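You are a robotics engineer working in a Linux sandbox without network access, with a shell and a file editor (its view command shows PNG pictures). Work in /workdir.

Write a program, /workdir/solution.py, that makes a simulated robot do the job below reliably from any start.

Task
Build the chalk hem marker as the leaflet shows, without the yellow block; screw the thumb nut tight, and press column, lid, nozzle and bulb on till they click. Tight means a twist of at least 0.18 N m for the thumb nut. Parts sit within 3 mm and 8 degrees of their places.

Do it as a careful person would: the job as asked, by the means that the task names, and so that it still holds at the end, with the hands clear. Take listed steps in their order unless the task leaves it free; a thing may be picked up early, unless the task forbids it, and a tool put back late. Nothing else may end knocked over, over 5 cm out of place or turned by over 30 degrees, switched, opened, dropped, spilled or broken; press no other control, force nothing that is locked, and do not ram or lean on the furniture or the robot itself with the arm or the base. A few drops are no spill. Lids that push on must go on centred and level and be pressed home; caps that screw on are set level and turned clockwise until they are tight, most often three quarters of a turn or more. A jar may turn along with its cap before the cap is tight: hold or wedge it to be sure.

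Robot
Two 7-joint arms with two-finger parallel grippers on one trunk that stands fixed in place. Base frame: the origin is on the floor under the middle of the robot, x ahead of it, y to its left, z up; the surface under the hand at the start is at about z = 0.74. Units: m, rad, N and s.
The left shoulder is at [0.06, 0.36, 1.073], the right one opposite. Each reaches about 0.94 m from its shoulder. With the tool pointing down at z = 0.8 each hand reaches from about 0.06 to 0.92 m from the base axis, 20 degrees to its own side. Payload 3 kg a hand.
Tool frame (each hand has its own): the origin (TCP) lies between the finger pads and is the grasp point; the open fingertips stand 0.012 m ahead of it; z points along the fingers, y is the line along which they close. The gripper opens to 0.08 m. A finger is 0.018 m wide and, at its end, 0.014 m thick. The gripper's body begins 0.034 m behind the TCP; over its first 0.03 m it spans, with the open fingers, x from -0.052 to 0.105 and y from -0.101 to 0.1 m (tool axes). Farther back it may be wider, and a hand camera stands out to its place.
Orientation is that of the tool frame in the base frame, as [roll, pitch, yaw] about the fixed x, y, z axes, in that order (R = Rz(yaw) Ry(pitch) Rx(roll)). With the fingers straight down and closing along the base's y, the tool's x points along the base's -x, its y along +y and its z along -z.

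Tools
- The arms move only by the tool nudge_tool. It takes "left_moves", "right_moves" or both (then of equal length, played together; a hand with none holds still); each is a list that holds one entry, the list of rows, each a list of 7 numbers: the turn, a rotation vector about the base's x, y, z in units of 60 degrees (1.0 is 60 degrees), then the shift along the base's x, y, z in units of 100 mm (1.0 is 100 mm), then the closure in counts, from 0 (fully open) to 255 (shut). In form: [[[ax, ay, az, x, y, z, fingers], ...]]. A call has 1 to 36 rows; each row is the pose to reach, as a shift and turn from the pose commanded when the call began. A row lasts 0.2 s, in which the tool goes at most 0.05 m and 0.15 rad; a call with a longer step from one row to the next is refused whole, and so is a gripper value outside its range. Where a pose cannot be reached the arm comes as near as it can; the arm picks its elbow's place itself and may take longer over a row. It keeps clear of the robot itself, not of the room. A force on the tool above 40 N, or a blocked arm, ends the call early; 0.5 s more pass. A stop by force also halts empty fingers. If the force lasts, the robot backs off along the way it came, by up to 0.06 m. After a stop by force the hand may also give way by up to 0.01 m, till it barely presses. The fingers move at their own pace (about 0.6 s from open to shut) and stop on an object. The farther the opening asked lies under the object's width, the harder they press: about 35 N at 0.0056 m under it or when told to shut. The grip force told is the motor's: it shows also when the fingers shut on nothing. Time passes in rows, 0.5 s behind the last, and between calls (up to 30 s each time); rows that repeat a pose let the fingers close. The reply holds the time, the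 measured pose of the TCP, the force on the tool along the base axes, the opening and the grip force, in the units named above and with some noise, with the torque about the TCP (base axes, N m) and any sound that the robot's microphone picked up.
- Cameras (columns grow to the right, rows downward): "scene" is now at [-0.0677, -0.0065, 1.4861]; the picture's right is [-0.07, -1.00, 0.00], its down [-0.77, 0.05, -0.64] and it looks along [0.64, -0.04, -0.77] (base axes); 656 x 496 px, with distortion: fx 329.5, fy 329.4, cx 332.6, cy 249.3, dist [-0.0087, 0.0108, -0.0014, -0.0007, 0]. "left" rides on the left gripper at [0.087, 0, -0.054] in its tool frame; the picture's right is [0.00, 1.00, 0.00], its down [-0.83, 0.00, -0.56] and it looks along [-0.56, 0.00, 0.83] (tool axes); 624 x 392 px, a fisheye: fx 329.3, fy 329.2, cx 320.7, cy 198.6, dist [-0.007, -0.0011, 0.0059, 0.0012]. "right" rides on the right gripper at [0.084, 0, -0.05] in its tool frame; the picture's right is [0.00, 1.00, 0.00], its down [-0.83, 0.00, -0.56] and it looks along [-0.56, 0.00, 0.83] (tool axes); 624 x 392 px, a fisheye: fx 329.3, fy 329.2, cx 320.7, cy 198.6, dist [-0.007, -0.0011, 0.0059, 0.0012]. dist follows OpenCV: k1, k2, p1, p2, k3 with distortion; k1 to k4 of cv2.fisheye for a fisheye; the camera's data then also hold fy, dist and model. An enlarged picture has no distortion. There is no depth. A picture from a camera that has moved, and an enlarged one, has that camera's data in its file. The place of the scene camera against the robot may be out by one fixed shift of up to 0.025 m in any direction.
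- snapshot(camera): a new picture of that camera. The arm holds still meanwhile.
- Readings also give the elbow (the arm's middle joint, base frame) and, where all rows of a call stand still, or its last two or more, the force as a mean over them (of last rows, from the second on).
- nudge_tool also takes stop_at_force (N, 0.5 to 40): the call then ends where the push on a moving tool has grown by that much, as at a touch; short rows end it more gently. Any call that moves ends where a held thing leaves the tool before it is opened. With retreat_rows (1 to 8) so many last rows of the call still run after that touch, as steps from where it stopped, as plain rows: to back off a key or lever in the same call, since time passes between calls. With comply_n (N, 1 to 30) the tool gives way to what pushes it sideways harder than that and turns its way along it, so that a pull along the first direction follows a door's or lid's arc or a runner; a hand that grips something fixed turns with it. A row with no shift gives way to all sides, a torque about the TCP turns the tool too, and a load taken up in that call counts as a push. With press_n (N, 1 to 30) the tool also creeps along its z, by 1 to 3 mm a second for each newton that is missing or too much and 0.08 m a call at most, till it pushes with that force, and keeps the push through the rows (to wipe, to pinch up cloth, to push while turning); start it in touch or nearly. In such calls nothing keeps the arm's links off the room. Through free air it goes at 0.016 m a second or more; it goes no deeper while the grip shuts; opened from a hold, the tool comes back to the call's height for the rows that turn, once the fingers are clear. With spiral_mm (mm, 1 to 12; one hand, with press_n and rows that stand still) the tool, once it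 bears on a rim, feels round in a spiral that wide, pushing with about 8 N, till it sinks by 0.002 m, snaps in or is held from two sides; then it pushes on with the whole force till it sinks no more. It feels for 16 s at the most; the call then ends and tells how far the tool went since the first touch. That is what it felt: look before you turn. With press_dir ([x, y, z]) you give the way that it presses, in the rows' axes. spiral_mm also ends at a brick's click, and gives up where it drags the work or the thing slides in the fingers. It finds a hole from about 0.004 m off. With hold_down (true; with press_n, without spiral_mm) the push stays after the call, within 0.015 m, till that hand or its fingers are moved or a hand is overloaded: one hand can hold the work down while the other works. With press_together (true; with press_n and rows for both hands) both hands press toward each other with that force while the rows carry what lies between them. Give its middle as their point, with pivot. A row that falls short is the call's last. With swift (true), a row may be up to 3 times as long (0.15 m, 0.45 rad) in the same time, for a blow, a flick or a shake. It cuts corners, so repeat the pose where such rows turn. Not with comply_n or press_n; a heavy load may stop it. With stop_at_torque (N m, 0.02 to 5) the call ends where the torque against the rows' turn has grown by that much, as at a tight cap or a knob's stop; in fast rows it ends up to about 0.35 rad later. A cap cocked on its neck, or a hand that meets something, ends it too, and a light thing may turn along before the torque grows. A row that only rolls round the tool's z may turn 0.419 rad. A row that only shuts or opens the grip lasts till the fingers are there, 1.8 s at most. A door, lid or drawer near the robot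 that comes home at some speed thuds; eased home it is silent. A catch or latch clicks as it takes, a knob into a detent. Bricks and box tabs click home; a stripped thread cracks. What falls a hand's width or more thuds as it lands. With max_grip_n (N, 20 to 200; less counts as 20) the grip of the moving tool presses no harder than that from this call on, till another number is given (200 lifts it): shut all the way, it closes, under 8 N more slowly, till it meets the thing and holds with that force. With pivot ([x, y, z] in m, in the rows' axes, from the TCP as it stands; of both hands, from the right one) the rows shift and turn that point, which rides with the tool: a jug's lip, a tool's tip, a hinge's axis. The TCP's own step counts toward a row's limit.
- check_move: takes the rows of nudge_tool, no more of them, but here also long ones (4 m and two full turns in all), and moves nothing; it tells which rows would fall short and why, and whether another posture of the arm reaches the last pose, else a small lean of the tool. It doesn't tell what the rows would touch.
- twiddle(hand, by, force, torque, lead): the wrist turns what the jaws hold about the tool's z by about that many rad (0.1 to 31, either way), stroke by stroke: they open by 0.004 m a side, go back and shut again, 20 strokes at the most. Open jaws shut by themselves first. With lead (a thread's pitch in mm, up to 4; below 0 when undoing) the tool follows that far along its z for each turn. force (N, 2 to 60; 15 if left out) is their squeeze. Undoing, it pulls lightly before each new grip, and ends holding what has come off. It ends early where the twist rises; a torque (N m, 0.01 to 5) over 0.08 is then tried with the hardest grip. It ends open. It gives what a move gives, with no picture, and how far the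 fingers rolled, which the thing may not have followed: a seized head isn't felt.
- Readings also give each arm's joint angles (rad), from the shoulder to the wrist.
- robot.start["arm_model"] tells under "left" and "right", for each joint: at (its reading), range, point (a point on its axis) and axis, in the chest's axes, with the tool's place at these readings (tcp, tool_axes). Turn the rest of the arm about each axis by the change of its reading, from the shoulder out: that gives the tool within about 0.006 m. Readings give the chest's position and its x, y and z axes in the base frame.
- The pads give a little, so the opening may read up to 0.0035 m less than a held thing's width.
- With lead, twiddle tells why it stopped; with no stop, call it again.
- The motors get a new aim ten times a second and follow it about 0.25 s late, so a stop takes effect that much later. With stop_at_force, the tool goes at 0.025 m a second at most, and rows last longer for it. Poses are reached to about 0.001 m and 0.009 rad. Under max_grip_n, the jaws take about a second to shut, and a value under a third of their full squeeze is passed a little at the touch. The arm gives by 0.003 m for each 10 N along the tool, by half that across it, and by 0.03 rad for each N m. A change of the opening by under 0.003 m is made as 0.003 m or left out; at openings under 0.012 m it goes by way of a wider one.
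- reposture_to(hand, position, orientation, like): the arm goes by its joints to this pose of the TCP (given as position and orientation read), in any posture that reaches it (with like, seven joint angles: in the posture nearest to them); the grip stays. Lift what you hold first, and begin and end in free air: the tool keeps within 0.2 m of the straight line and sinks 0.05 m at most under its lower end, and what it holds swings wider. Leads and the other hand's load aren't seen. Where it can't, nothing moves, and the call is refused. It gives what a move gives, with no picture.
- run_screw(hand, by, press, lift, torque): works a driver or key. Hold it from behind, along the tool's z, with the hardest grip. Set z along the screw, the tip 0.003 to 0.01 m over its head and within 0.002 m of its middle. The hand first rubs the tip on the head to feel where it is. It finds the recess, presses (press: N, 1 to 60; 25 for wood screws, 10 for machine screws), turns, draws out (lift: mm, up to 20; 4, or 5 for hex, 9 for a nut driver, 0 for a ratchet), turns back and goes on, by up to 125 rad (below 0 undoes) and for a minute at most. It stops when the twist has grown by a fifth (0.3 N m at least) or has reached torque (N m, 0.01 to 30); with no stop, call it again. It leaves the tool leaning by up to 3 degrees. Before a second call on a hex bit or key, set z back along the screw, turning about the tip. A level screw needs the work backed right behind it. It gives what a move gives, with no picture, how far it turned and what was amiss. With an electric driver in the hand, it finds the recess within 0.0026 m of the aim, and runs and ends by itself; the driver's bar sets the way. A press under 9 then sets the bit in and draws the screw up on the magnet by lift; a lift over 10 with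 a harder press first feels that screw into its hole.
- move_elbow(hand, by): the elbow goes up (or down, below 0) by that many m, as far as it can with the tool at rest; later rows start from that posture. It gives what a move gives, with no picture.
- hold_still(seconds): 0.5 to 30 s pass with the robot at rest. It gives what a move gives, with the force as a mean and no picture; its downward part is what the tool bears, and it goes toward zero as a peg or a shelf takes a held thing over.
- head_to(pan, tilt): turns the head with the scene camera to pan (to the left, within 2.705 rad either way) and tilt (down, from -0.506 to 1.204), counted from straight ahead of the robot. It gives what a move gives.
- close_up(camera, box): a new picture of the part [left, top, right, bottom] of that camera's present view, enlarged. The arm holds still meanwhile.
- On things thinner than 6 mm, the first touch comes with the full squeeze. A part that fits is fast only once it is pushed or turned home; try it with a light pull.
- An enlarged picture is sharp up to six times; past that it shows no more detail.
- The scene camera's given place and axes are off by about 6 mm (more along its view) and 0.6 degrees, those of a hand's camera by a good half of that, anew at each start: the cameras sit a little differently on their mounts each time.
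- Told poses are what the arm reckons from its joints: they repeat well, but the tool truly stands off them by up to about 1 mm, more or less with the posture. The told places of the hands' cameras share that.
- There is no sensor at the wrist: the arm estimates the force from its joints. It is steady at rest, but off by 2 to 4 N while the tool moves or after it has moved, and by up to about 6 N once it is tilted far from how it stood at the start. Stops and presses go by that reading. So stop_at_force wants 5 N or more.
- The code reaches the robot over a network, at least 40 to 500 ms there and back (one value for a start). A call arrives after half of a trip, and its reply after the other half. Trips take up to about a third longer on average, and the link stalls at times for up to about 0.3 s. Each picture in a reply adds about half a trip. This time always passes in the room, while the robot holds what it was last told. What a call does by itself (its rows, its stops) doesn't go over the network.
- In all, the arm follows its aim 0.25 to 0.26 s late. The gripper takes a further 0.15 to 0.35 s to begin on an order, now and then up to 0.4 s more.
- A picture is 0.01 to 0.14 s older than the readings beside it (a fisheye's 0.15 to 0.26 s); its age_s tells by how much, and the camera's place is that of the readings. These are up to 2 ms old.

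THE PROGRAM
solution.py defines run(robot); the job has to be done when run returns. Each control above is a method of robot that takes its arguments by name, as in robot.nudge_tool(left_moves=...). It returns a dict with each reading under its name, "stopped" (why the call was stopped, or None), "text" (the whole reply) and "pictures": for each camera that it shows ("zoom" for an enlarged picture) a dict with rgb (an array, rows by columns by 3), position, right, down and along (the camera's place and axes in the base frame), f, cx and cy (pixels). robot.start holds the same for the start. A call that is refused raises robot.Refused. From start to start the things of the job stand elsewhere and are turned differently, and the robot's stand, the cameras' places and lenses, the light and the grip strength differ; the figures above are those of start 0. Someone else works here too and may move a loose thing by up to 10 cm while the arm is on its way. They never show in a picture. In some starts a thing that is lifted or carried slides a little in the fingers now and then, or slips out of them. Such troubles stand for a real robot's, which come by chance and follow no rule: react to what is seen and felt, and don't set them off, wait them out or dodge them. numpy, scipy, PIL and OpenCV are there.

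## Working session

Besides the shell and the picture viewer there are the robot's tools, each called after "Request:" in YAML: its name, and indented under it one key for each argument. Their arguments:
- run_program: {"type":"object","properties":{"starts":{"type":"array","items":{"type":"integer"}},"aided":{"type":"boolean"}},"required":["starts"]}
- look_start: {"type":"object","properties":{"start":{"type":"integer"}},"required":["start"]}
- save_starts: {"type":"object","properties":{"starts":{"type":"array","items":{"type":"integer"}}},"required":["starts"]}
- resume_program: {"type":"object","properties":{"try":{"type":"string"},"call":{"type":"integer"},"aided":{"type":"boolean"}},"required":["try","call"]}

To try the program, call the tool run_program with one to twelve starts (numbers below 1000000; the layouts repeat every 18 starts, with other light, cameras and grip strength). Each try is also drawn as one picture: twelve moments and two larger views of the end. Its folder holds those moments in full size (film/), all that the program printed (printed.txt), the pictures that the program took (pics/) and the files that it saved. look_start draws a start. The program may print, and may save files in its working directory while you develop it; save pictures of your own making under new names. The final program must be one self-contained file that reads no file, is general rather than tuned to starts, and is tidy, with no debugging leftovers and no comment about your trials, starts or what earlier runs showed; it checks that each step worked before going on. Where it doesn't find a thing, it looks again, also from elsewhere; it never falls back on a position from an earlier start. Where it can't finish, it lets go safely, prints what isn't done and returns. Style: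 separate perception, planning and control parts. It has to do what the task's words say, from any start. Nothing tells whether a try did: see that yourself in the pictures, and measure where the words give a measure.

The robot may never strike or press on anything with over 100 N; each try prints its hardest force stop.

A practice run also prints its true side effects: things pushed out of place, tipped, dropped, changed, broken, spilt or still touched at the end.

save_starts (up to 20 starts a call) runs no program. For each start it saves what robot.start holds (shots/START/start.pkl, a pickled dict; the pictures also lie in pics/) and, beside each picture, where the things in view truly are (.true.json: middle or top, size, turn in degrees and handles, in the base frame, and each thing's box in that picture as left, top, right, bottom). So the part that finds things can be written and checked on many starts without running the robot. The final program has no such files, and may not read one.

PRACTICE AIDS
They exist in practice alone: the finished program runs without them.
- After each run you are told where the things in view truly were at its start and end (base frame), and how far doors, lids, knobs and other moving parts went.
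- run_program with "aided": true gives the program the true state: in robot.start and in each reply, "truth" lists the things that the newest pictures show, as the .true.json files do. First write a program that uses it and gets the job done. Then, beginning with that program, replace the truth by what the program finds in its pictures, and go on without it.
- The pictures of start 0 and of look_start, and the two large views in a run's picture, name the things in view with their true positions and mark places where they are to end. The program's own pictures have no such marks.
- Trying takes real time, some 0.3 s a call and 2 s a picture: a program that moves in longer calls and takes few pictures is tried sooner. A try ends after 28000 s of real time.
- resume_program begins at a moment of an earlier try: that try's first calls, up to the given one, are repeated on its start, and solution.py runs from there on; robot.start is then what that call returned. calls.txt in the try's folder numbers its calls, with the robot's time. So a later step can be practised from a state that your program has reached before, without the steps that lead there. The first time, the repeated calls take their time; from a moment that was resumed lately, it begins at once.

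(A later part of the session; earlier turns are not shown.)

```bash
cd /workdir && cut -c1-170 runs/024_start61/notes.txt; grep -v NONE /tmp/cov.txt | awk '{print $NF}' | sort -n | tail -3; grep -c NONE /tmp/cov.txt; grep "put.*put.*put\|rough.*rough" /tmp/cov.txt
```

```text
[339] ===== bulb t=658
[344] study bulb [(0.97, 78), (0.89, 78)] d0.9 -0.7 -0.4 r1.8 1.1 -0.7
[344] plan bulb left True 2.3 slant 3 80 tcp [ 5.9  0.  38. ]
[346] inspect bulb (0.93, array([-0.6,  0. , -0.1]), 77.9)
[349] grasp bulb False 0.0276 32.9 d0.4 0.5 0.3 r-0.1 0.1 -0.1
[354] guide carriage 0.62 86 d1.2 -1.3 0.0 r-0.0 -0.0 0.2
[358] held bulb 0.97 d0.4 -0.2 0.9 r-2.4 2.2 0.9 gap 0.0363
[360] down True d-0.3 -0.7 9.3 r-0.2 0.2 0.0 [-1.9, -1.0, -0.7] None
[361] bear d-0.2 -0.9 9.0 r0.0 -0.2 0.2 {}
[362] feel d3.3 3.8 1.4 r0.4 -0.4 0.1 {'stopped': 'stopped in row 5 (left hand): it sank and bears again, or is held from two sides; the commanded pose is now the measure
[363] press 22 d-0.2 -0.5 -1.3 r0.2 -0.1 0.1 [-1.0, 0.8, 2.4] None
[364] press 32 d-0.4 -0.2 -0.1 r-0.1 -0.2 0.2 [-3.1, -0.7, 4.4] None
[368] held bulb 0.94 d0.2 -0.3 0.3 r0.0 0.6 0.4 gap 0.0365
[369] guide carriage 0.62 112 d0.1 -0.2 0.0 r-0.0 -0.0 -0.0
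[373] down True d-0.1 -0.2 9.8 r-0.3 0.5 -0.4 [-0.9, -2.2, -0.5] None
[374] bear d0.4 -0.6 9.6 r-0.2 0.4 -0.4 {}
[375] feel d4.0 4.1 0.6 r0.0 0.2 -0.3 {'stopped': 'stopped in row 5 (left hand): it sank and bears again, or is held from two sides; the commanded pose is now the measure
[376] press 22 d-0.1 -0.6 -0.2 r0.3 -0.3 0.1 [-3.9, 0.5, 2.6] None
[377] press 32 d-0.3 -0.5 -0.1 r0.2 -0.3 0.0 [-4.6, 1.5, 2.9] None
[383] press 22 d0.2 -0.2 -1.0 r0.1 -0.1 0.1 [1.7, -1.2, 4.6] snap
[385] seated bulb 1.0 0.98 255 d0.9 0.1 -0.7 r0.8 -0.5 0.0
[388] marker 0.66 156 d0.2 0.0 -0.2 r-0.0 0.2 -0.5
[389] seated nut 0.89 0.83 335 d-0.1 0.1 -1.2 r0.5 0.3 0.0
[390] seated jar 0.71 0.0 29 d0.0 -0.1 -0.1 r-0.3 -0.2 0.0
[391] seated lid 0.78 0.47 203 d-0.6 0.2 -0.4 r0.0 0.3 -0.0
[392] seated nozzle 0.8 0.82 277 d-0.3 -0.3 -0.0 r-0.1 0.4 -5.2
[393] seated pipe 0.98 0.92 210 d0.0 -0.2 -1.0 r0.4 0.2 -0.5
[394] seated bulb 1.0 0.97 159 d0.1 -0.2 -0.5 r0.5 -1.6 0.0
[396] marker 0.77 172 d0.1 0.7 -0.3 r-0.1 -0.0 0.3
[397] seated jar 0.83 0.74 90 d-0.5 0.5 -0.2 r0.3 0.3 -0.0
[404] marker 0.74 166 d-0.1 0.0 -0.4 r-0.1 -0.0 0.3
[405] seated nut 0.92 0.88 338 d0.4 -0.6 -1.3 r-0.2 0.3 0.0
[406] seated jar 0.89 0.81 88 d-0.1 0.0 -0.5 r0.2 0.2 -0.0
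[407] seated lid 0.9 0.85 283 d-0.0 0.1 -0.7 r-0.2 -0.0 -0.0
[408] seated nozzle 0.92 0.0 77 d0.5 -0.1 -0.8 r-0.4 -0.1 -1.0
[409] seated pipe 0.77 0.77 234 d0.2 0.0 -0.6 r0.3 0.4 0.4
[410] seated bulb 0.97 0.97 306 d-0.5 0.5 -0.7 r0.3 0.3 -0.0
[412] marker 0.77 150 d0.3 -0.8 -0.1 r0.0 0.1 -0.1
[413] seated nozzle 0.85 0.72 223 d0.2 0.0 -0.4 r-0.5 0.3 -1.3
98s
120s
435s
9
61 L7 nozzle marker [ 0.66 -0.03  0.76] up-0.5 rough0.6 rough0.5 rough0.5 rough0.5 435s
```

View /workdir/runs/024_start61/film.png

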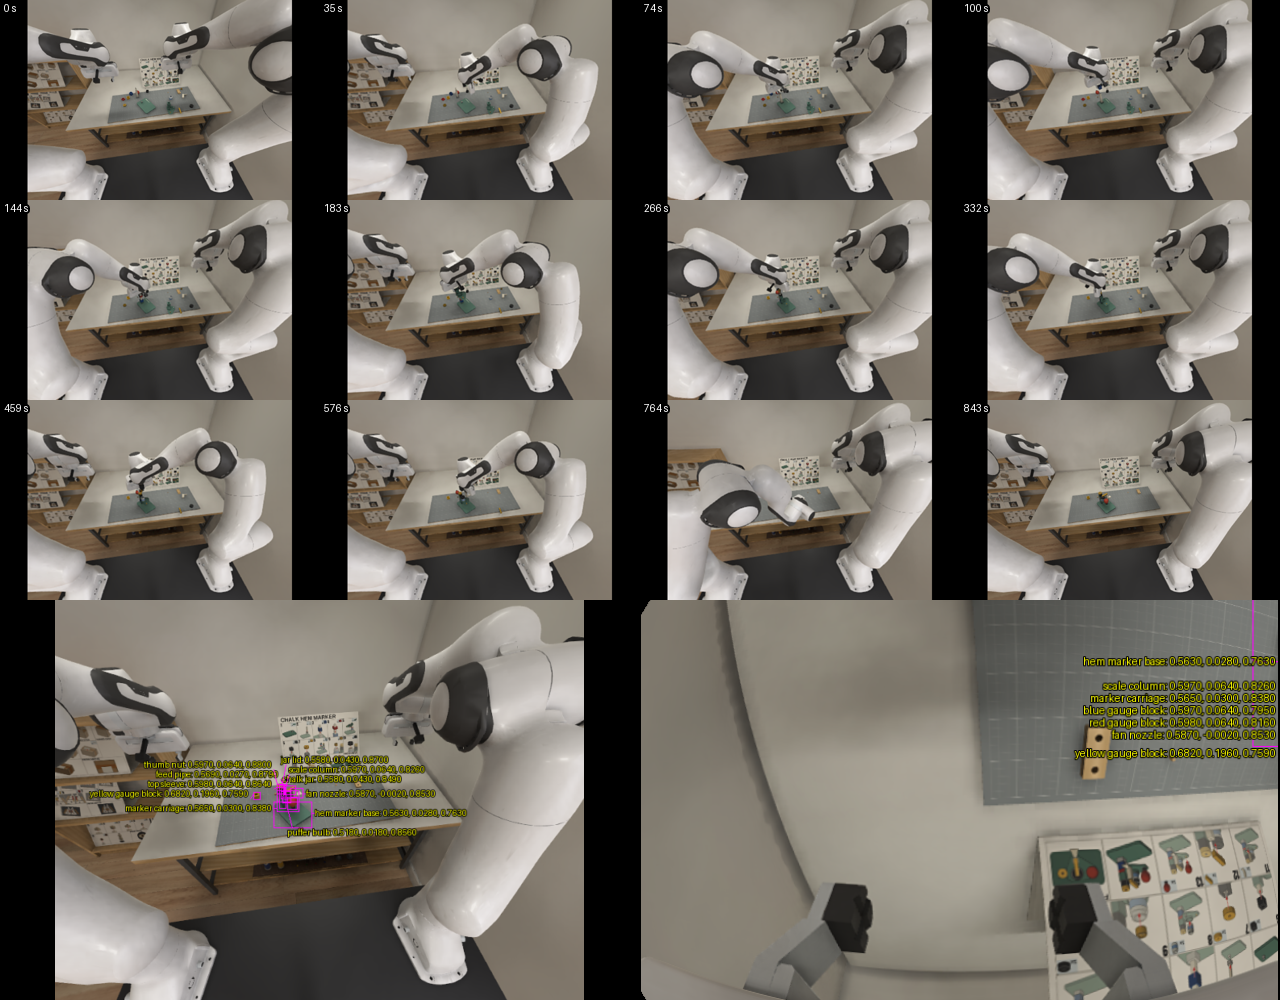

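```bash
cd /workdir && grep -n "NOTE\|DRAW\|DELTA\|EXTRA" src/*.py | grep -v ":\s*\(NOTE\|DRAW\)(" ; grep -n -B1 "NOTE(\|DRAW(" src/*.py | grep "touched =\|met =\|before = arm.tool\|for view, s\|blocked =" ; cat src/00_head.py src/10_frames.py
```

```text
src/80_look.py-150-        for view, s in zip(views, pair):
src/85_handle.py-76-        touched = arm.creep(shifted(tool, -4 * MM * Z), 6, 1.5 * MM)
src/85_handle.py-155-                met = arm.creep(shifted(arm.aim, ((drop or -4 * MM) - height()) * Z), TOUCH, 2 * MM)
"""Builds the chalk hem marker with two arms.

The file has five parts: geometry (frames and the shapes of all things),
perception (finding those shapes in pictures), planning (reach, clearance,
grasps and views), control (moving the arms) and the job itself.
Lengths are in metres, except in the tables of shapes, which are in mm.
"""
import copy
import functools
import itertools
from dataclasses import dataclass, replace

import cv2
import numpy as np
from scipy.spatial import ConvexHull, cKDTree
from scipy.spatial.transform import Rotation

MM = 0.001
DEG = np.pi / 180
HANDS = ("left", "right")
X, Y, Z = np.eye(3)


# =============================================================================
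# Geometry: frames
# =============================================================================

def unit(v):
    return v / np.maximum(np.linalg.norm(v, axis=-1, keepdims=True), 1e-12)


def turn(vector):
    """Rotation matrix of a rotation vector."""
    return Rotation.from_rotvec(vector).as_matrix()


def turn_vector(matrix):
    return Rotation.from_matrix(matrix).as_rotvec()


def swing(a, b):
    """The shortest rotation that takes direction a to direction b."""
    axis = np.cross(a, b)
    return turn(unit(axis) * np.arctan2(np.linalg.norm(axis), np.dot(a, b)))


def frame(position=(0, 0, 0), rotation=None):
    pose = np.eye(4)
    pose[:3, 3] = position
    if rotation is not None:
        pose[:3, :3] = rotation
    return pose


def inverse(pose):
    return frame(-pose[:3, :3].T @ pose[:3, 3], pose[:3, :3].T)


def carry(pose, points):
    """Points given in a frame, expressed in that frame's parent."""
    return np.asarray(points) @ pose[:3, :3].T + pose[:3, 3]


def shifted(pose, shift):
    return frame(pose[:3, 3] + shift, pose[:3, :3])


def turned(pose, rotation, about):
    """The pose after a rotation about a point, both in the parent frame."""
    return frame(about + rotation @ (pose[:3, 3] - about), rotation @ pose[:3, :3])


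def level(pose):
    """The nearest pose whose z is upright."""
    return frame(pose[:3, 3], swing(pose[:3, 2], Z) @ pose[:3, :3])


def angle_between(a, b):
    return float(np.arccos(np.clip(np.dot(unit(a), unit(b)), -1, 1)))


def heading(pose):
    return float(np.arctan2(pose[1, 0], pose[0, 0]))


def ramp(value, low, high):
    """0 at low, 1 at high, linear between; low may be the larger."""
    return np.clip((value - low) / (high - low), 0, 1)
```

```bash
cd /workdir && cat src/20_mesh.py src/30_fit.py
```

```text
# =============================================================================
# Geometry: shapes
# =============================================================================

COLOURS = ("any", "red", "blue", "brass", "green", "black", "cream", "white", "wood", "grey")


def disc(radius, sides=32):
    angles = np.arange(sides) * 2 * np.pi / sides
    return radius * np.c_[np.cos(angles), np.sin(angles)]


def oblong(half_x, half_y=None, corner=0.0):
    half_y = half_x if half_y is None else half_y
    signs = np.array([[1, 1], [-1, 1], [-1, -1], [1, -1]])
    if not corner:
        return signs * [half_x, half_y]
    arcs = disc(corner, 20)
    return np.array([sign * [half_x - corner, half_y - corner] + arcs[(5 * k + j) % 20]
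                     for k, sign in enumerate(signs) for j in range(6)])


def loft(sections, colour, at=(0, 0), fillet=0.0, hollow=False):
    """A solid through (outline, height) sections, given from below, outside first.

    A hollow solid closes back onto its first section, any other gets two caps.
    colour is one name, or one for each band between sections.
    """
    rings = [np.c_[np.asarray(outline, float) + at, np.full(len(outline), z)]
             for outline, z in sections]
    colours = [colour] * (len(rings) - 1) if isinstance(colour, str) else list(colour)
    if hollow:
        rings, colours = rings + rings[:1], colours + colours[:1]
    else:
        caps = [np.tile(ring.mean(0), (len(ring), 1)) for ring in (rings[0], rings[-1])]
        rings, colours = caps[:1] + rings + caps[1:], colours[:1] + colours + colours[-1:]
    return np.array(rings) * MM, [COLOURS.index(c) for c in colours], fillet * MM


def lathe(profile, colour, outline=disc, **options):
    """A loft whose sections are one outline at the (size, height) pairs of a profile."""
    return loft([(outline(size), z) for size, z in profile], colour, **options)


def prism(outline, bottom, top, colour, **options):
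    return loft([(outline, bottom), (outline, top)], colour, **options)


class Shape:
    """A union of lofts, as triangles, as edges that a camera can see, and as surface points."""

    def __init__(self, *solids, spacing=2.5 * MM):
        triangles, colours, edges = [], [], []
        for rings, band_colours, fillet in solids:
            a, b = rings[:-1], np.roll(rings[:-1], -1, 1)
            d, c = rings[1:], np.roll(rings[1:], -1, 1)
            normal = unit(np.cross(c - a, d - b))
            colour = np.repeat(np.array(band_colours)[:, None], rings.shape[1], 1)
            for corners in ((a, b, c), (a, c, d)):
                triangles.append(np.stack(corners, 2).reshape(-1, 3, 3))
                colours.append(colour.ravel())
            for end, axis in ((b, 0), (d, 1)):
                pair = normal, np.roll(normal, 1, axis)
                tints = colour, np.roll(colour, 1, axis)
                convex = np.sum(((a + b + c + d) / 4 - a) * pair[1], -1) < 1e-9
                edges.append(np.dstack([a, end, *pair, *tints, convex, fillet * convex]).reshape(-1, 16))
        triangles, colours, edges = map(np.concatenate, (triangles, colours, edges))
        area = np.cross(triangles[:, 1] - triangles[:, 0], triangles[:, 2] - triangles[:, 0]) / 2
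        real = np.linalg.norm(area, axis=1) > 1e-12
        self.triangles, self.normals = triangles[real], unit(area[real])
        self._keep_edges(edges)
        self._spread_points(np.linalg.norm(area[real], axis=1), colours[real], spacing)
        self.corners = np.unique(self.triangles.reshape(-1, 3).round(7), axis=0)
        self.probes = np.r_[self.corners, self.points[::len(self.points) // 300 + 1]]
        self._measure()

    @staticmethod
    def joined(bodies):
        """One shape of several (shape, pose) bodies, to fit them to a picture together."""
        whole = copy.copy(bodies[0][0])
        for name in ("triangles", "edge_ends", "corners"):
            setattr(whole, name, np.concatenate([carry(pose, getattr(shape, name)) for shape, pose in bodies]))
        for name in ("normals", "edge_normals"):
            setattr(whole, name, np.concatenate([getattr(shape, name) @ pose[:3, :3].T for shape, pose in bodies]))
        for name in ("edge_colours", "edge_convex", "edge_fillet", "edge_crease"):
            setattr(whole, name, np.concatenate([getattr(shape, name) for shape, _ in bodies]))
        whole._measure()
        return whole

    def _measure(self):
        self.middle = (self.corners.min(0) + self.corners.max(0)) / 2
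        self.radius = np.linalg.norm(self.corners - self.middle, axis=1).max()

    def _keep_edges(self, edges):
        bend = np.sum(edges[:, 6:9] * edges[:, 9:12], 1)
        painted = edges[:, 12] != edges[:, 13]
        long = np.linalg.norm(edges[:, :3] - edges[:, 3:6], axis=1) > 1e-6
        keep = long & (painted | (bend < 0.9999))
        edges = edges[keep]
        self.edge_ends = edges[:, :6].reshape(-1, 2, 3)
        self.edge_normals = edges[:, 6:12].reshape(-1, 2, 3)
        self.edge_colours = edges[:, 12:14].astype(int)
        self.edge_convex = edges[:, 14] > 0
        self.edge_fillet = edges[:, 15]
        self.edge_crease = (painted | (bend < np.cos(35 * DEG)))[keep]

    def _spread_points(self, areas, colours, spacing):
        count = int(areas.sum() / spacing ** 2) + 1
        steps = np.arange(count)
        face = np.searchsorted(np.cumsum(areas), (steps + 0.5) / count * areas.sum())
        share = (steps[:, None] * [0.7548776662, 0.5698402910] + 0.5) % 1
        share = np.where(share.sum(1, keepdims=True) > 1, 1 - share, share)
        a, b, c = self.triangles[face].transpose(1, 0, 2)
        self.points = a + share[:, :1] * (b - a) + share[:, 1:] * (c - a)
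        self.point_normals, self.point_colours = self.normals[face], colours[face]


# =============================================================================
# Perception: pictures and edge fitting
# =============================================================================

def colour_likeness(rgb):
    """How much white-balanced pixels (board grey = 1) look like each of COLOURS, from 0 to 1."""
    hsv = cv2.cvtColor(np.ascontiguousarray(rgb, np.float32), cv2.COLOR_RGB2HSV)
    hue, sat, value = hsv[..., 0], hsv[..., 1], hsv[..., 2]

    def near(middle, width):
        return ramp(np.abs((hue - middle + 180) % 360 - 180), width + 8, width)

    lit = ramp(value, 0.08, 0.18)
    return np.stack([
        np.ones_like(hue),
        near(3, 12) * ramp(sat, 0.35, 0.5) * lit,
        near(215, 18) * ramp(sat, 0.18, 0.32) * lit,
        near(42, 9) * ramp(sat, 0.45, 0.6) * lit,
        near(150, 28) * ramp(sat, 0.1, 0.18) * lit,
        ramp(value, 0.7, 0.45) * np.maximum(ramp(sat, 0.45, 0.3), 1 - lit),
        near(38, 18) * ramp(sat, 0.05, 0.1) * ramp(sat, 0.45, 0.35) * ramp(value, 0.3, 0.5),
        ramp(sat, 0.25, 0.15) * ramp(value, 0.45, 0.8),
        near(32, 6) * ramp(sat, 0.25, 0.35) * lit,
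        ramp(sat, 0.14, 0.07) * ramp(value, 1.35, 1.15) * ramp(value, 0.4, 0.55)], -1)


class View:
    """An enlarged picture with its camera's pose, and the hand that it was taken from."""

    def __init__(self, picture, tool, mount, grey=(128, 128, 128), hand_bodies=()):
        self.f = picture["f"]
        self.centre = np.array([picture["cx"], picture["cy"]])
        self.image = cv2.GaussianBlur(picture["rgb"].astype(np.float32), (0, 0), 0.9)
        self.size = np.array(self.image.shape[1::-1])
        self.tool, self.mount = tool, mount
        self.grey = np.asarray(grey, np.float32)
        self.hand_bodies = list(hand_bodies)

    @property
    def camera(self):
        return self.tool @ self.mount

    def project(self, points):
        local = carry(inverse(self.camera), points)
        return self.f * local[..., :2] / np.maximum(local[..., 2:], 1e-3) + self.centre

    def rays(self, pixels):
        flat = (np.asarray(pixels, float) - self.centre) / self.f
        return np.concatenate([flat, np.ones_like(flat[..., :1])], -1) @ self.camera[:3, :3].T

    def at_height(self, pixels, z):
        rays, eye = self.rays(pixels), self.camera[:3, 3]
        return eye + rays * (z - eye[2]) / np.minimum(rays[..., 2:], -1e-3)

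    def inside(self, pixels, border=3):
        return np.all((pixels >= border) & (pixels < self.size - border), -1)

    def pixel_size(self, point):
        return max(carry(inverse(self.camera), point)[2], 1e-3) / self.f

    def sample(self, pixels):
        pixels = pixels.astype(np.float32)
        return cv2.remap(self.image, pixels[..., 0], pixels[..., 1], cv2.INTER_LINEAR,
                         borderMode=cv2.BORDER_REPLICATE)


def hidden(eye, points, bodies):
    """Which points the (shape, pose) bodies hide from the eye."""
    result = np.zeros(len(points), bool)
    for shape, pose in bodies:
        back = inverse(pose)
        origin = carry(back, eye)
        rays = (points - eye) @ pose[:3, :3]
        centre = shape.middle - origin
        along = np.clip(rays @ centre / np.sum(rays * rays, 1), 0, 1)
        near = np.linalg.norm(rays * along[:, None] - centre, axis=1) < shape.radius
        near = np.flatnonzero(near & ~result)
        if not len(near):
            continue
        corners = shape.triangles - origin
        depth = np.sum(corners[:, 0] * shape.normals, 1)
        front = depth < 0
        corners, rays = corners[front], rays[near].astype(np.float32)
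        hit = rays @ shape.normals[front].T.astype(np.float32) < depth[front]
        for k in range(3):
            hit &= rays @ np.cross(corners[:, k], corners[:, k - 1]).T.astype(np.float32) >= 0
        result[near] = hit.any(1)
    return result


def edge_points(shape, index, share, eye):
    """Where a shape's edges show from an eye in its frame, allowing for their fillets."""
    start, end = shape.edge_ends[index].transpose(1, 0, 2)
    sharp = start + share[:, None] * (end - start)
    first, second = shape.edge_normals[index].transpose(1, 0, 2)
    outward, tangent = unit(first + second), unit(end - start)
    across = unit(np.cross(tangent, eye - sharp))
    across *= np.where(np.sum(across * outward, 1) < 0, -1, 1)[:, None]
    rim = np.sum(first * (eye - sharp), 1) * np.sum(second * (eye - sharp), 1) < 0
    fillet = shape.edge_fillet[index, None]
    axis = sharp - outward * fillet / np.maximum(np.sum(outward * first, 1), 0.3)[:, None]
    return axis + fillet * np.where(rim[:, None], across, outward), sharp + 0.15 * MM * outward, across, rim


@dataclass
class Outline:
    """Points on the visible edges of a shape in one view."""
    index: np.ndarray       # which edge of the shape
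    share: np.ndarray       # how far along that edge
    points: np.ndarray      # in the shape's frame
    pixels: np.ndarray
    normals: np.ndarray     # in the picture; outward on a rim
    rim: np.ndarray         # the surface turns away here
    colours: np.ndarray     # of the faces that meet here
    length: float           # of all that shows, in pixels


def outline(shape, pose, view, others=(), count=260):
    """Samples the edges that a shape shows in a view, where neither it nor others hide them."""
    eye = carry(inverse(pose), view.camera[:3, 3])
    facing = np.einsum("efk,ek->ef", shape.edge_normals, eye - shape.edge_ends[:, 0]) > 0
    shows = np.where(facing.all(1), shape.edge_crease, facing.any(1) & shape.edge_convex)
    ends = view.project(carry(pose, shape.edge_ends))
    lengths = np.minimum(np.linalg.norm(ends[:, 1] - ends[:, 0], axis=1), 2000) * shows
    total = np.cumsum(lengths)
    in_picture = np.mean([view.inside(ends[:, 0] + share * (ends[:, 1] - ends[:, 0])) for share in (0.2, 0.5, 0.8)], 0)
    count = int(np.clip(total[-1] / 2.5, 2, 1.6 * count / max(in_picture @ lengths / max(total[-1], 1), 0.15)))
    marks = (np.arange(count) + 0.5) / count * total[-1]
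    index = np.minimum(np.searchsorted(total, marks), len(total) - 1)
    share = 1 - (total[index] - marks) / np.maximum(lengths[index], 1e-9)
    points, lifted, across, rim = edge_points(shape, index, share, eye)
    pixels = view.project(carry(pose, points))
    tangents = unit(ends[index, 1] - ends[index, 0])
    normals = np.c_[tangents[:, 1], -tangents[:, 0]]
    out = view.project(carry(pose, points + 0.1 * MM * across)) - pixels
    normals *= np.where(np.sum(normals * out, 1) < 0, -1, 1)[:, None]
    keep = np.flatnonzero(view.inside(pixels))
    lifted = carry(pose, lifted + 0.3 * MM * unit(eye - lifted))[keep]
    keep = keep[~hidden(view.camera[:3, 3], lifted, [(shape, pose), *others, *view.hand_bodies])]
    return Outline(index[keep], share[keep], points[keep], pixels[keep], normals[keep], rim[keep],
                   shape.edge_colours[index[keep]], total[-1] * len(keep) / count)


def edge_candidates(view, line, reach, keep=4):
    """The picture's best edges within reach pixels across each outline point: offsets and weights."""
    step = max(1.0, reach / 14)
    offsets = np.arange(-int(reach / step) - 3, int(reach / step) + 4) * step
    along = np.c_[-line.normals[:, 1], line.normals[:, 0]]
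    across = line.pixels[:, None] + offsets[:, None] * line.normals[:, None]
    profile = np.mean([view.sample(across + k * along[:, None]) for k in (-3, -1.5, 0, 1.5, 3)], 0)
    slope = np.zeros(profile.shape[:2], np.float32)
    slope[:, 1:-1] = np.linalg.norm(profile[:, 2:] - profile[:, :-2], axis=2) / 2
    before, here, after = slope[:, 2:-4], slope[:, 3:-3], slope[:, 4:-2]
    peak = (here >= before) & (here > after) & view.inside(across[:, 3:-3], 1)
    fine = 0.5 * (before - after) / np.minimum(before - 2 * here + after, -1e-6)
    likeness = np.take_along_axis(colour_likeness(profile / view.grey), line.colours[:, None], 2).max(2)
    inner, outer = likeness[:, :-6], likeness[:, 6:]
    match = np.where(line.rim[:, None], inner * (1 - 0.3 * outer), 0.7 * np.maximum(inner, outer))
    strength = np.maximum(here - 1.0, 0)
    weights = peak * strength / (strength + 3.0) * (0.15 + 0.85 * match)
    best = np.argsort(-weights, 1)[:, :keep]
    places = offsets[3:-3] + np.clip(fine, -1, 1) * step
    return np.take_along_axis(places, best, 1), np.take_along_axis(weights, best, 1)


class Matches:
    """The picture edges near one shape's outline in one view, as terms of a least-squares fit."""

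    def __init__(self, shape, pose, view, others, reach):
        self.view, self.reach = view, reach
        self.line = outline(shape, pose, view, others)
        self.count = len(self.line.points)
        if self.count:
            self.offsets, self.weights = edge_candidates(view, self.line, reach)

    def residuals(self, pose, sigma):
        """Distances in pixels to the likeliest edges, their weights, and the gradient of each distance."""
        line, camera = self.line, self.view.camera
        points = carry(pose, line.points)
        local = carry(inverse(camera), points)
        moved = np.sum((self.view.project(points) - line.pixels) * line.normals, 1)
        errors = self.offsets - moved[:, None]
        weights = self.weights / (1 + (errors / sigma) ** 2) ** 2
        rows, best = np.arange(self.count), weights.argmax(1)
        slant = np.sum(line.normals * local[:, :2], 1) / local[:, 2]
        gradient = (np.c_[line.normals, -slant] * self.view.f / local[:, 2:]) @ camera[:3, :3].T
        return errors[rows, best], weights[rows, best], points, gradient

    def support(self, pose, tolerance):
        """For each outline point, how well a picture edge bears it out (0 to 1)."""
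        _, weights, _, _ = self.residuals(pose, 2 * tolerance)
        return ramp(weights, 0.03, 0.3)


@dataclass
class Fit:
    pose: np.ndarray
    support: float = 0.0    # share of the outline that the pictures bear out
    count: int = 0
    spread: np.ndarray = None   # covariance of shift and turn


def fit_pose(shape, pose, views, slack, others=(), reach=3 * MM, prior=None, axes=None, pivot=None):
    """Moves a shape till its edges lie on those of the pictures.

    slack holds the expected errors of the prior pose: three shifts of the pivot
    and three turns, along the given axes. reach is how far edges are sought.
    """
    prior = pose if prior is None else prior
    pivot = shape.middle if pivot is None else pivot
    scale = np.kron(np.eye(2), np.eye(3) if axes is None else axes.T) / np.asarray(slack)[:, None]
    stiffness = scale.T @ scale
    sizes = [view.pixel_size(carry(pose, pivot)) for view in views]
    floor = 3.0 * min(sizes)
    reaches = [reach]
    while reaches[-1] > floor:
        reaches.append(max(reaches[-1] * 0.45, floor))
    normal = stiffness
    for span in reaches + [floor]:
        sets = [Matches(shape, pose, view, others, max(span / size, 3.0)) for view, size in zip(views, sizes)]
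        sets = [m for m in sets if m.count >= 8]
        for narrowing in (0.8, 0.6, 0.45, 0.35):
            middle = carry(pose, pivot)
            drift = np.r_[middle - carry(prior, pivot), turn_vector(pose[:3, :3] @ prior[:3, :3].T)]
            normal, pull = stiffness.copy(), -stiffness @ drift
            for matches in sets:
                sigma = max(matches.reach * narrowing, 1.2)
                errors, weights, points, gradient = matches.residuals(pose, sigma)
                rows = np.c_[gradient, np.cross(points - middle, gradient)]
                weighted = rows.T * weights / (1.5 * sigma) ** 2
                normal += weighted @ rows
                pull += weighted @ errors
            step = np.linalg.solve(normal, pull)
            pose = shifted(turned(pose, turn(step[3:]), middle), step[:3])
    if not sets:
        return Fit(pose, spread=np.linalg.inv(normal))
    support = np.concatenate([m.support(pose, max(1.0, 0.15 * MM / m.view.pixel_size(middle))) for m in sets])
    return Fit(pose, float(support.mean()), len(support), np.linalg.inv(normal))


def fit_from_starts(shape, starts, view, slack, others, reach=3 * MM, enough=0.8, **options):
    """The best Fit from (pose, handicap) starts, which are tried in turn till one has enough support."""
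    best, worth = None, -1
    for pose, handicap in starts:
        fit = fit_pose(shape, pose, [view], slack, others, reach, **options)
        if fit.support - handicap > worth:
            best, worth = fit, fit.support - handicap
        if worth > enough:
            break
    return best
```

```bash
cd /workdir; cat build.sh; wc -l src/*.py; cat dev/tail.py; cat dev/ed.py; cat dev/undefined.py
```

```text
#!/bin/bash
# build.sh [extra files...] -> solution.py  (no args: final)
cd /workdir; cat src/*.py "$@" > solution.py; python3 -c "import ast;ast.parse(open('solution.py').read())"
    23 src/00_head.py
    67 src/10_frames.py
   117 src/20_mesh.py
    78 src/25_parts.py
    93 src/27_world.py
   122 src/28_steps.py
   252 src/30_fit.py
   567 src/35_find.py
   165 src/50_arm.py
   133 src/55_route.py
   373 src/60_grasp.py
   238 src/70_control.py
   313 src/80_look.py
   265 src/85_handle.py
   115 src/90_job.py
  2921 total


# ---- development only ----
import pickle as _pickle, time as _time, traceback as _tb
class _Recorder:
    def __init__(s, robot):
        s._r=robot; s.start=robot.start; s.Refused=robot.Refused; s.log=[]; s.base=0; s.t0=_time.time()
    def __getattr__(s,name):
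        f=getattr(s._r,name)
        def g(**k):
            try: r=f(**k)
            except s.Refused as e:
                s.log.append((name,k,str(e))); raise
            q=dict(r); q['pictures']={c:{a:b for a,b in p.items() if a!='rgb'} for c,p in r.get('pictures',{}).items()}
            s.log.append((name,k,q))
            if r.get('clock',0)>_CAP: raise SystemError('time cap')
            return r
        return g
_run=run
_CAP=1700
TRIES=6
def run(robot):
    rec=_Recorder(robot)
    globals()['REC']=rec
    try: _run(rec)
    finally:
        _pickle.dump((rec.start,rec.log),open('log.pkl','wb'))
        print('real %.0f s, cpu %.0f s'%(_time.time()-rec.t0,_time.process_time()))
_N=[0]
def NOTE(*a):
    with open('notes.txt','a') as f: print('[%d]'%(len(REC.log)+REC.base),*a,file=f)
def DELTA(a,b):
    return 'd%s r%s'%(' '.join('%.1f'%v for v in (b-a)[:3,3]*1e3),' '.join('%.1f'%v for v in turn_vector(b[:3,:3]@a[:3,:3].T)/DEG))
def EXTRA(r): return {k:(v[:70] if isinstance(v,str) and k=='stopped' and 'force on the tool changed' in v else v) for k,v in r.items() if not k.startswith(('left_','right_','chest','head','pictures','text','clock','truth','stopped in','left joints','right joints')) and v is not None}
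SOUND=EXTRA
def DRAW(view,bodies,label):
    im=np.ascontiguousarray(np.clip(view.image*1.2,0,255).astype(np.uint8))
    for i,(sh,T) in enumerate(bodies):
        if len(sh.edge_ends)<3 or sh is SHAPES['leaflet'] or not view.inside(view.project(carry(T,sh.probes))).any(): continue
        l=outline(sh,T,view,[b for j,b in enumerate(bodies) if j!=i],count=150)
        for q,r in zip(l.pixels,l.rim): cv2.circle(im,(int(q[0]*16),int(q[1]*16)),16,(0,255,0) if r else (255,0,255),-1,cv2.LINE_AA,4)
    im=np.ascontiguousarray(im[::-1,::-1]); cv2.putText(im,label,(5,28),0,.9,(255,255,0),2,cv2.LINE_AA)
    cv2.imwrite('d%03d_%d.jpg'%(len(REC.log)+REC.base,_N[0]),im[...,::-1]); _N[0]+=1
_do=Job.do
def _do_marked(self,step,troubled=False):
    r=self.rig
    st=dict(start=r.link.robot.start,readings={k:v for k,v in r.link.readings.items() if k!='pictures'},board=r.world.board,poses=r.world.poses,built=r.world.built,doubtful=r.world.doubtful,scene=(r.scene.mount,r.scene.grey),
        arms={h:(a.camera.mount,a.camera.grey,a.aim,a.opening) for h,a in r.arms.items()},call=len(REC.log)+REC.base,fast=self.handler.fast)
    if step.name in r.world.built: return
    if 1:
        _pickle.dump(st,open('cp_%s.pkl'%step.name.split()[0],'wb')); NOTE('=====',step.name,'t=%.0f'%r.link.readings['clock'])
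    _do(self,step,troubled)
Job.do=_do_marked
def _RESUME_HOOK(job,st): pass
np.set_printoptions(legacy='1.25',suppress=True)
def sub(path, old, new, count=1):
    path='/workdir/src/'+path if '/' not in path else path
    s=open(path).read()
    assert old in s, (path, old[:60])
    open(path,'w').write(s.replace(old,new,count))
def cut(path, a, b, new):
    path='/workdir/src/'+path if '/' not in path else path
    s=open(path).read()
    i=s.index(a); j=s.index(b,i) if b else len(s)
    open(path,'w').write(s[:i]+new+s[j:])
"""crude check for undefined globals / attributes in solution.py"""
import ast,builtins,sys,symtable
src=open('/workdir/solution.py').read(); t=symtable.symtable(src,'s','exec'); top={s.get_name() for s in t.get_symbols() if s.is_assigned() or s.is_imported() or s.is_namespace()}
used=set()
def walk(x):
    for s in x.get_symbols():
        if s.is_referenced() and (s.is_global() or x is t):
            used.add(s.get_name())
            if s.get_name() not in top and not hasattr(builtins,s.get_name()): print('undefined',s.get_name(),'in',x.get_name())
    for c in x.get_children(): walk(c)
walk(t); print('unused',sorted(top-used))
tree=ast.parse(src); defs={n.name for n in ast.walk(tree) if isinstance(n,ast.FunctionDef)}; attrs={n.attr for n in ast.walk(tree) if isinstance(n,ast.Attribute) and isinstance(n.ctx,ast.Load)}
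print('unused methods',sorted(d for d in defs if d not in attrs and d not in used and d not in {n.id for n in ast.walk(tree) if isinstance(n,ast.Name)} and not d.startswith('__')))
stores={n.attr for n in ast.walk(tree) if isinstance(n,ast.Attribute) and isinstance(n.ctx,ast.Store)}|{n.target.id for n in ast.walk(tree) if isinstance(n,ast.AnnAssign)}|{x.id for c in ast.walk(tree) if isinstance(c,ast.ClassDef) for n in c.body if isinstance(n,ast.Assign) for x in n.targets if isinstance(x,ast.Name)}
own=('self','arm','world','rig','lookout','handler','link','model','step','shape','view','transfer','grip')
print('unknown attrs',sorted({n.attr for n in ast.walk(tree) if isinstance(n,ast.Attribute) and (getattr(n.value,'id',None) in own or getattr(n.value,'attr',None) in own) and n.attr not in defs|stores}))
```

```bash
cd /workdir; grep -n "NOTE\|DRAW" src/*.py
```

```text
src/80_look.py:86:        NOTE(f"{arm.hand} camera: support {fit.support:.2f}", ((inverse(arm.camera.told) @ fit.pose)[:3, 3] / MM).round(1))
src/80_look.py:105:        NOTE("refresh", round(marker.support, 2), {name: (round(s.score, 2), name in before and round(apart(name, s.pose, before[name]) / MM)) for name, s in found.items()}, "missing", [name for name in loose if name not in world.poses])
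src/80_look.py:106:        DRAW(view, world.bodies(), "refresh")
src/80_look.py:122:                NOTE("search", lead and (round(lead.score, 2), lead.middle.round(3)))
src/80_look.py:123:                DRAW(view, world.bodies() + ([(SHAPES[name], lead.pose)] if lead else []), "search")
src/80_look.py:149:        NOTE("study", name, [(round(s.score, 2), round(angle_between(s.pose[:3, 2], Z) / DEG)) for s in pair], pair and DELTA(pair[0].pose, pair[1].pose))
src/80_look.py:151:            DRAW(view, [(SHAPES[name], s.pose)], f"study {name} {s.score:.2f}")
src/80_look.py:166:        NOTE("inspect", name, sighting and (round(sighting.score, 2), ((sighting.middle - world.middle(name)) / MM).round(1), round(angle_between(sighting.pose[:3, 2], Z) / DEG, 1)))
src/80_look.py:168:            DRAW(view, world.bodies(), f"{name} gone")
src/80_look.py:179:        DRAW(view, world.bodies(), f"{name} {sighting.score:.2f}")
src/80_look.py:197:        NOTE("held", name, round(held.support, 2), DELTA(hold, held.pose), "gap", arm.gap)
src/80_look.py:198:        DRAW(view, [(shape, view.tool @ held.pose)], f"{name} {held.support:.2f}")
src/80_look.py:219:        NOTE("marker", round(fit.support, 2), fit.count, DELTA(world.poses["base"], fit.pose))
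src/80_look.py:222:        DRAW(view, world.bodies(), f"marker {fit.support:.2f}")
src/80_look.py:232:            NOTE("guide", name, round(guide.support, 2), guide.count, DELTA(world.poses[name], guide.pose))
src/80_look.py:234:                DRAW(view, world.bodies(), f"{name} gone")
src/80_look.py:239:        DRAW(view, world.bodies(), f"guide {guide.support:.2f}")
src/80_look.py:255:        NOTE("on guide", round(sighting.score, 2), DELTA(seat, sighting.pose))
src/80_look.py:256:        DRAW(view, world.bodies([step.name]) + [(shape, sighting.pose)], f"{step.name} on guide {sighting.score:.2f}")
src/80_look.py:280:        NOTE("seated", step.name, round(fit.support, 2), round(score, 2), fit.count, DELTA(seat, fit.pose))
src/80_look.py:281:        DRAW(view, world.bodies([step.name]) + [(shape, fit.pose)], f"{step.name} seated {fit.support:.2f}")
src/85_handle.py:36:            NOTE("plan", name, transfer.hand, transfer.final, round(transfer.cost, 1), "slant", round(angle_between(transfer.pick[:3, 2], -Z) / DEG), round(angle_between((transfer.goal @ transfer.grip.tool)[:3, 2], -Z) / DEG), "tcp", (transfer.grip.tool[:3, 3] / MM).round(1))
src/85_handle.py:52:        NOTE("grasp", name, blocked, arm.gap, arm.reading("finger_force"), DELTA(transfer.pick, arm.tool))
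src/85_handle.py:77:        NOTE("set down", touched, DELTA(tool, arm.tool))
src/85_handle.py:156:                NOTE("down", met, DELTA(home, arm.tool), arm.reading("wrist_force"), self.rig.link.readings.get("heard"))
src/85_handle.py:160:                NOTE("feel" if feel else "bear", DELTA(home, arm.tool), EXTRA(self.rig.link.readings))
src/85_handle.py:170:            NOTE("press", force, DELTA(before, arm.tool), arm.reading("wrist_force"), self.rig.link.readings.get("heard"))
src/85_handle.py:256:        NOTE("tighten", arm.gap, arm.reading("finger_force"), torques, self.rig.link.readings.get("heard"))
src/85_handle.py:259:        NOTE("twist", round(np.convolve(torques - idle, np.ones(3) / 3, "valid").max(), 2))
src/90_job.py:46:                NOTE("TROUBLE", trouble)
```

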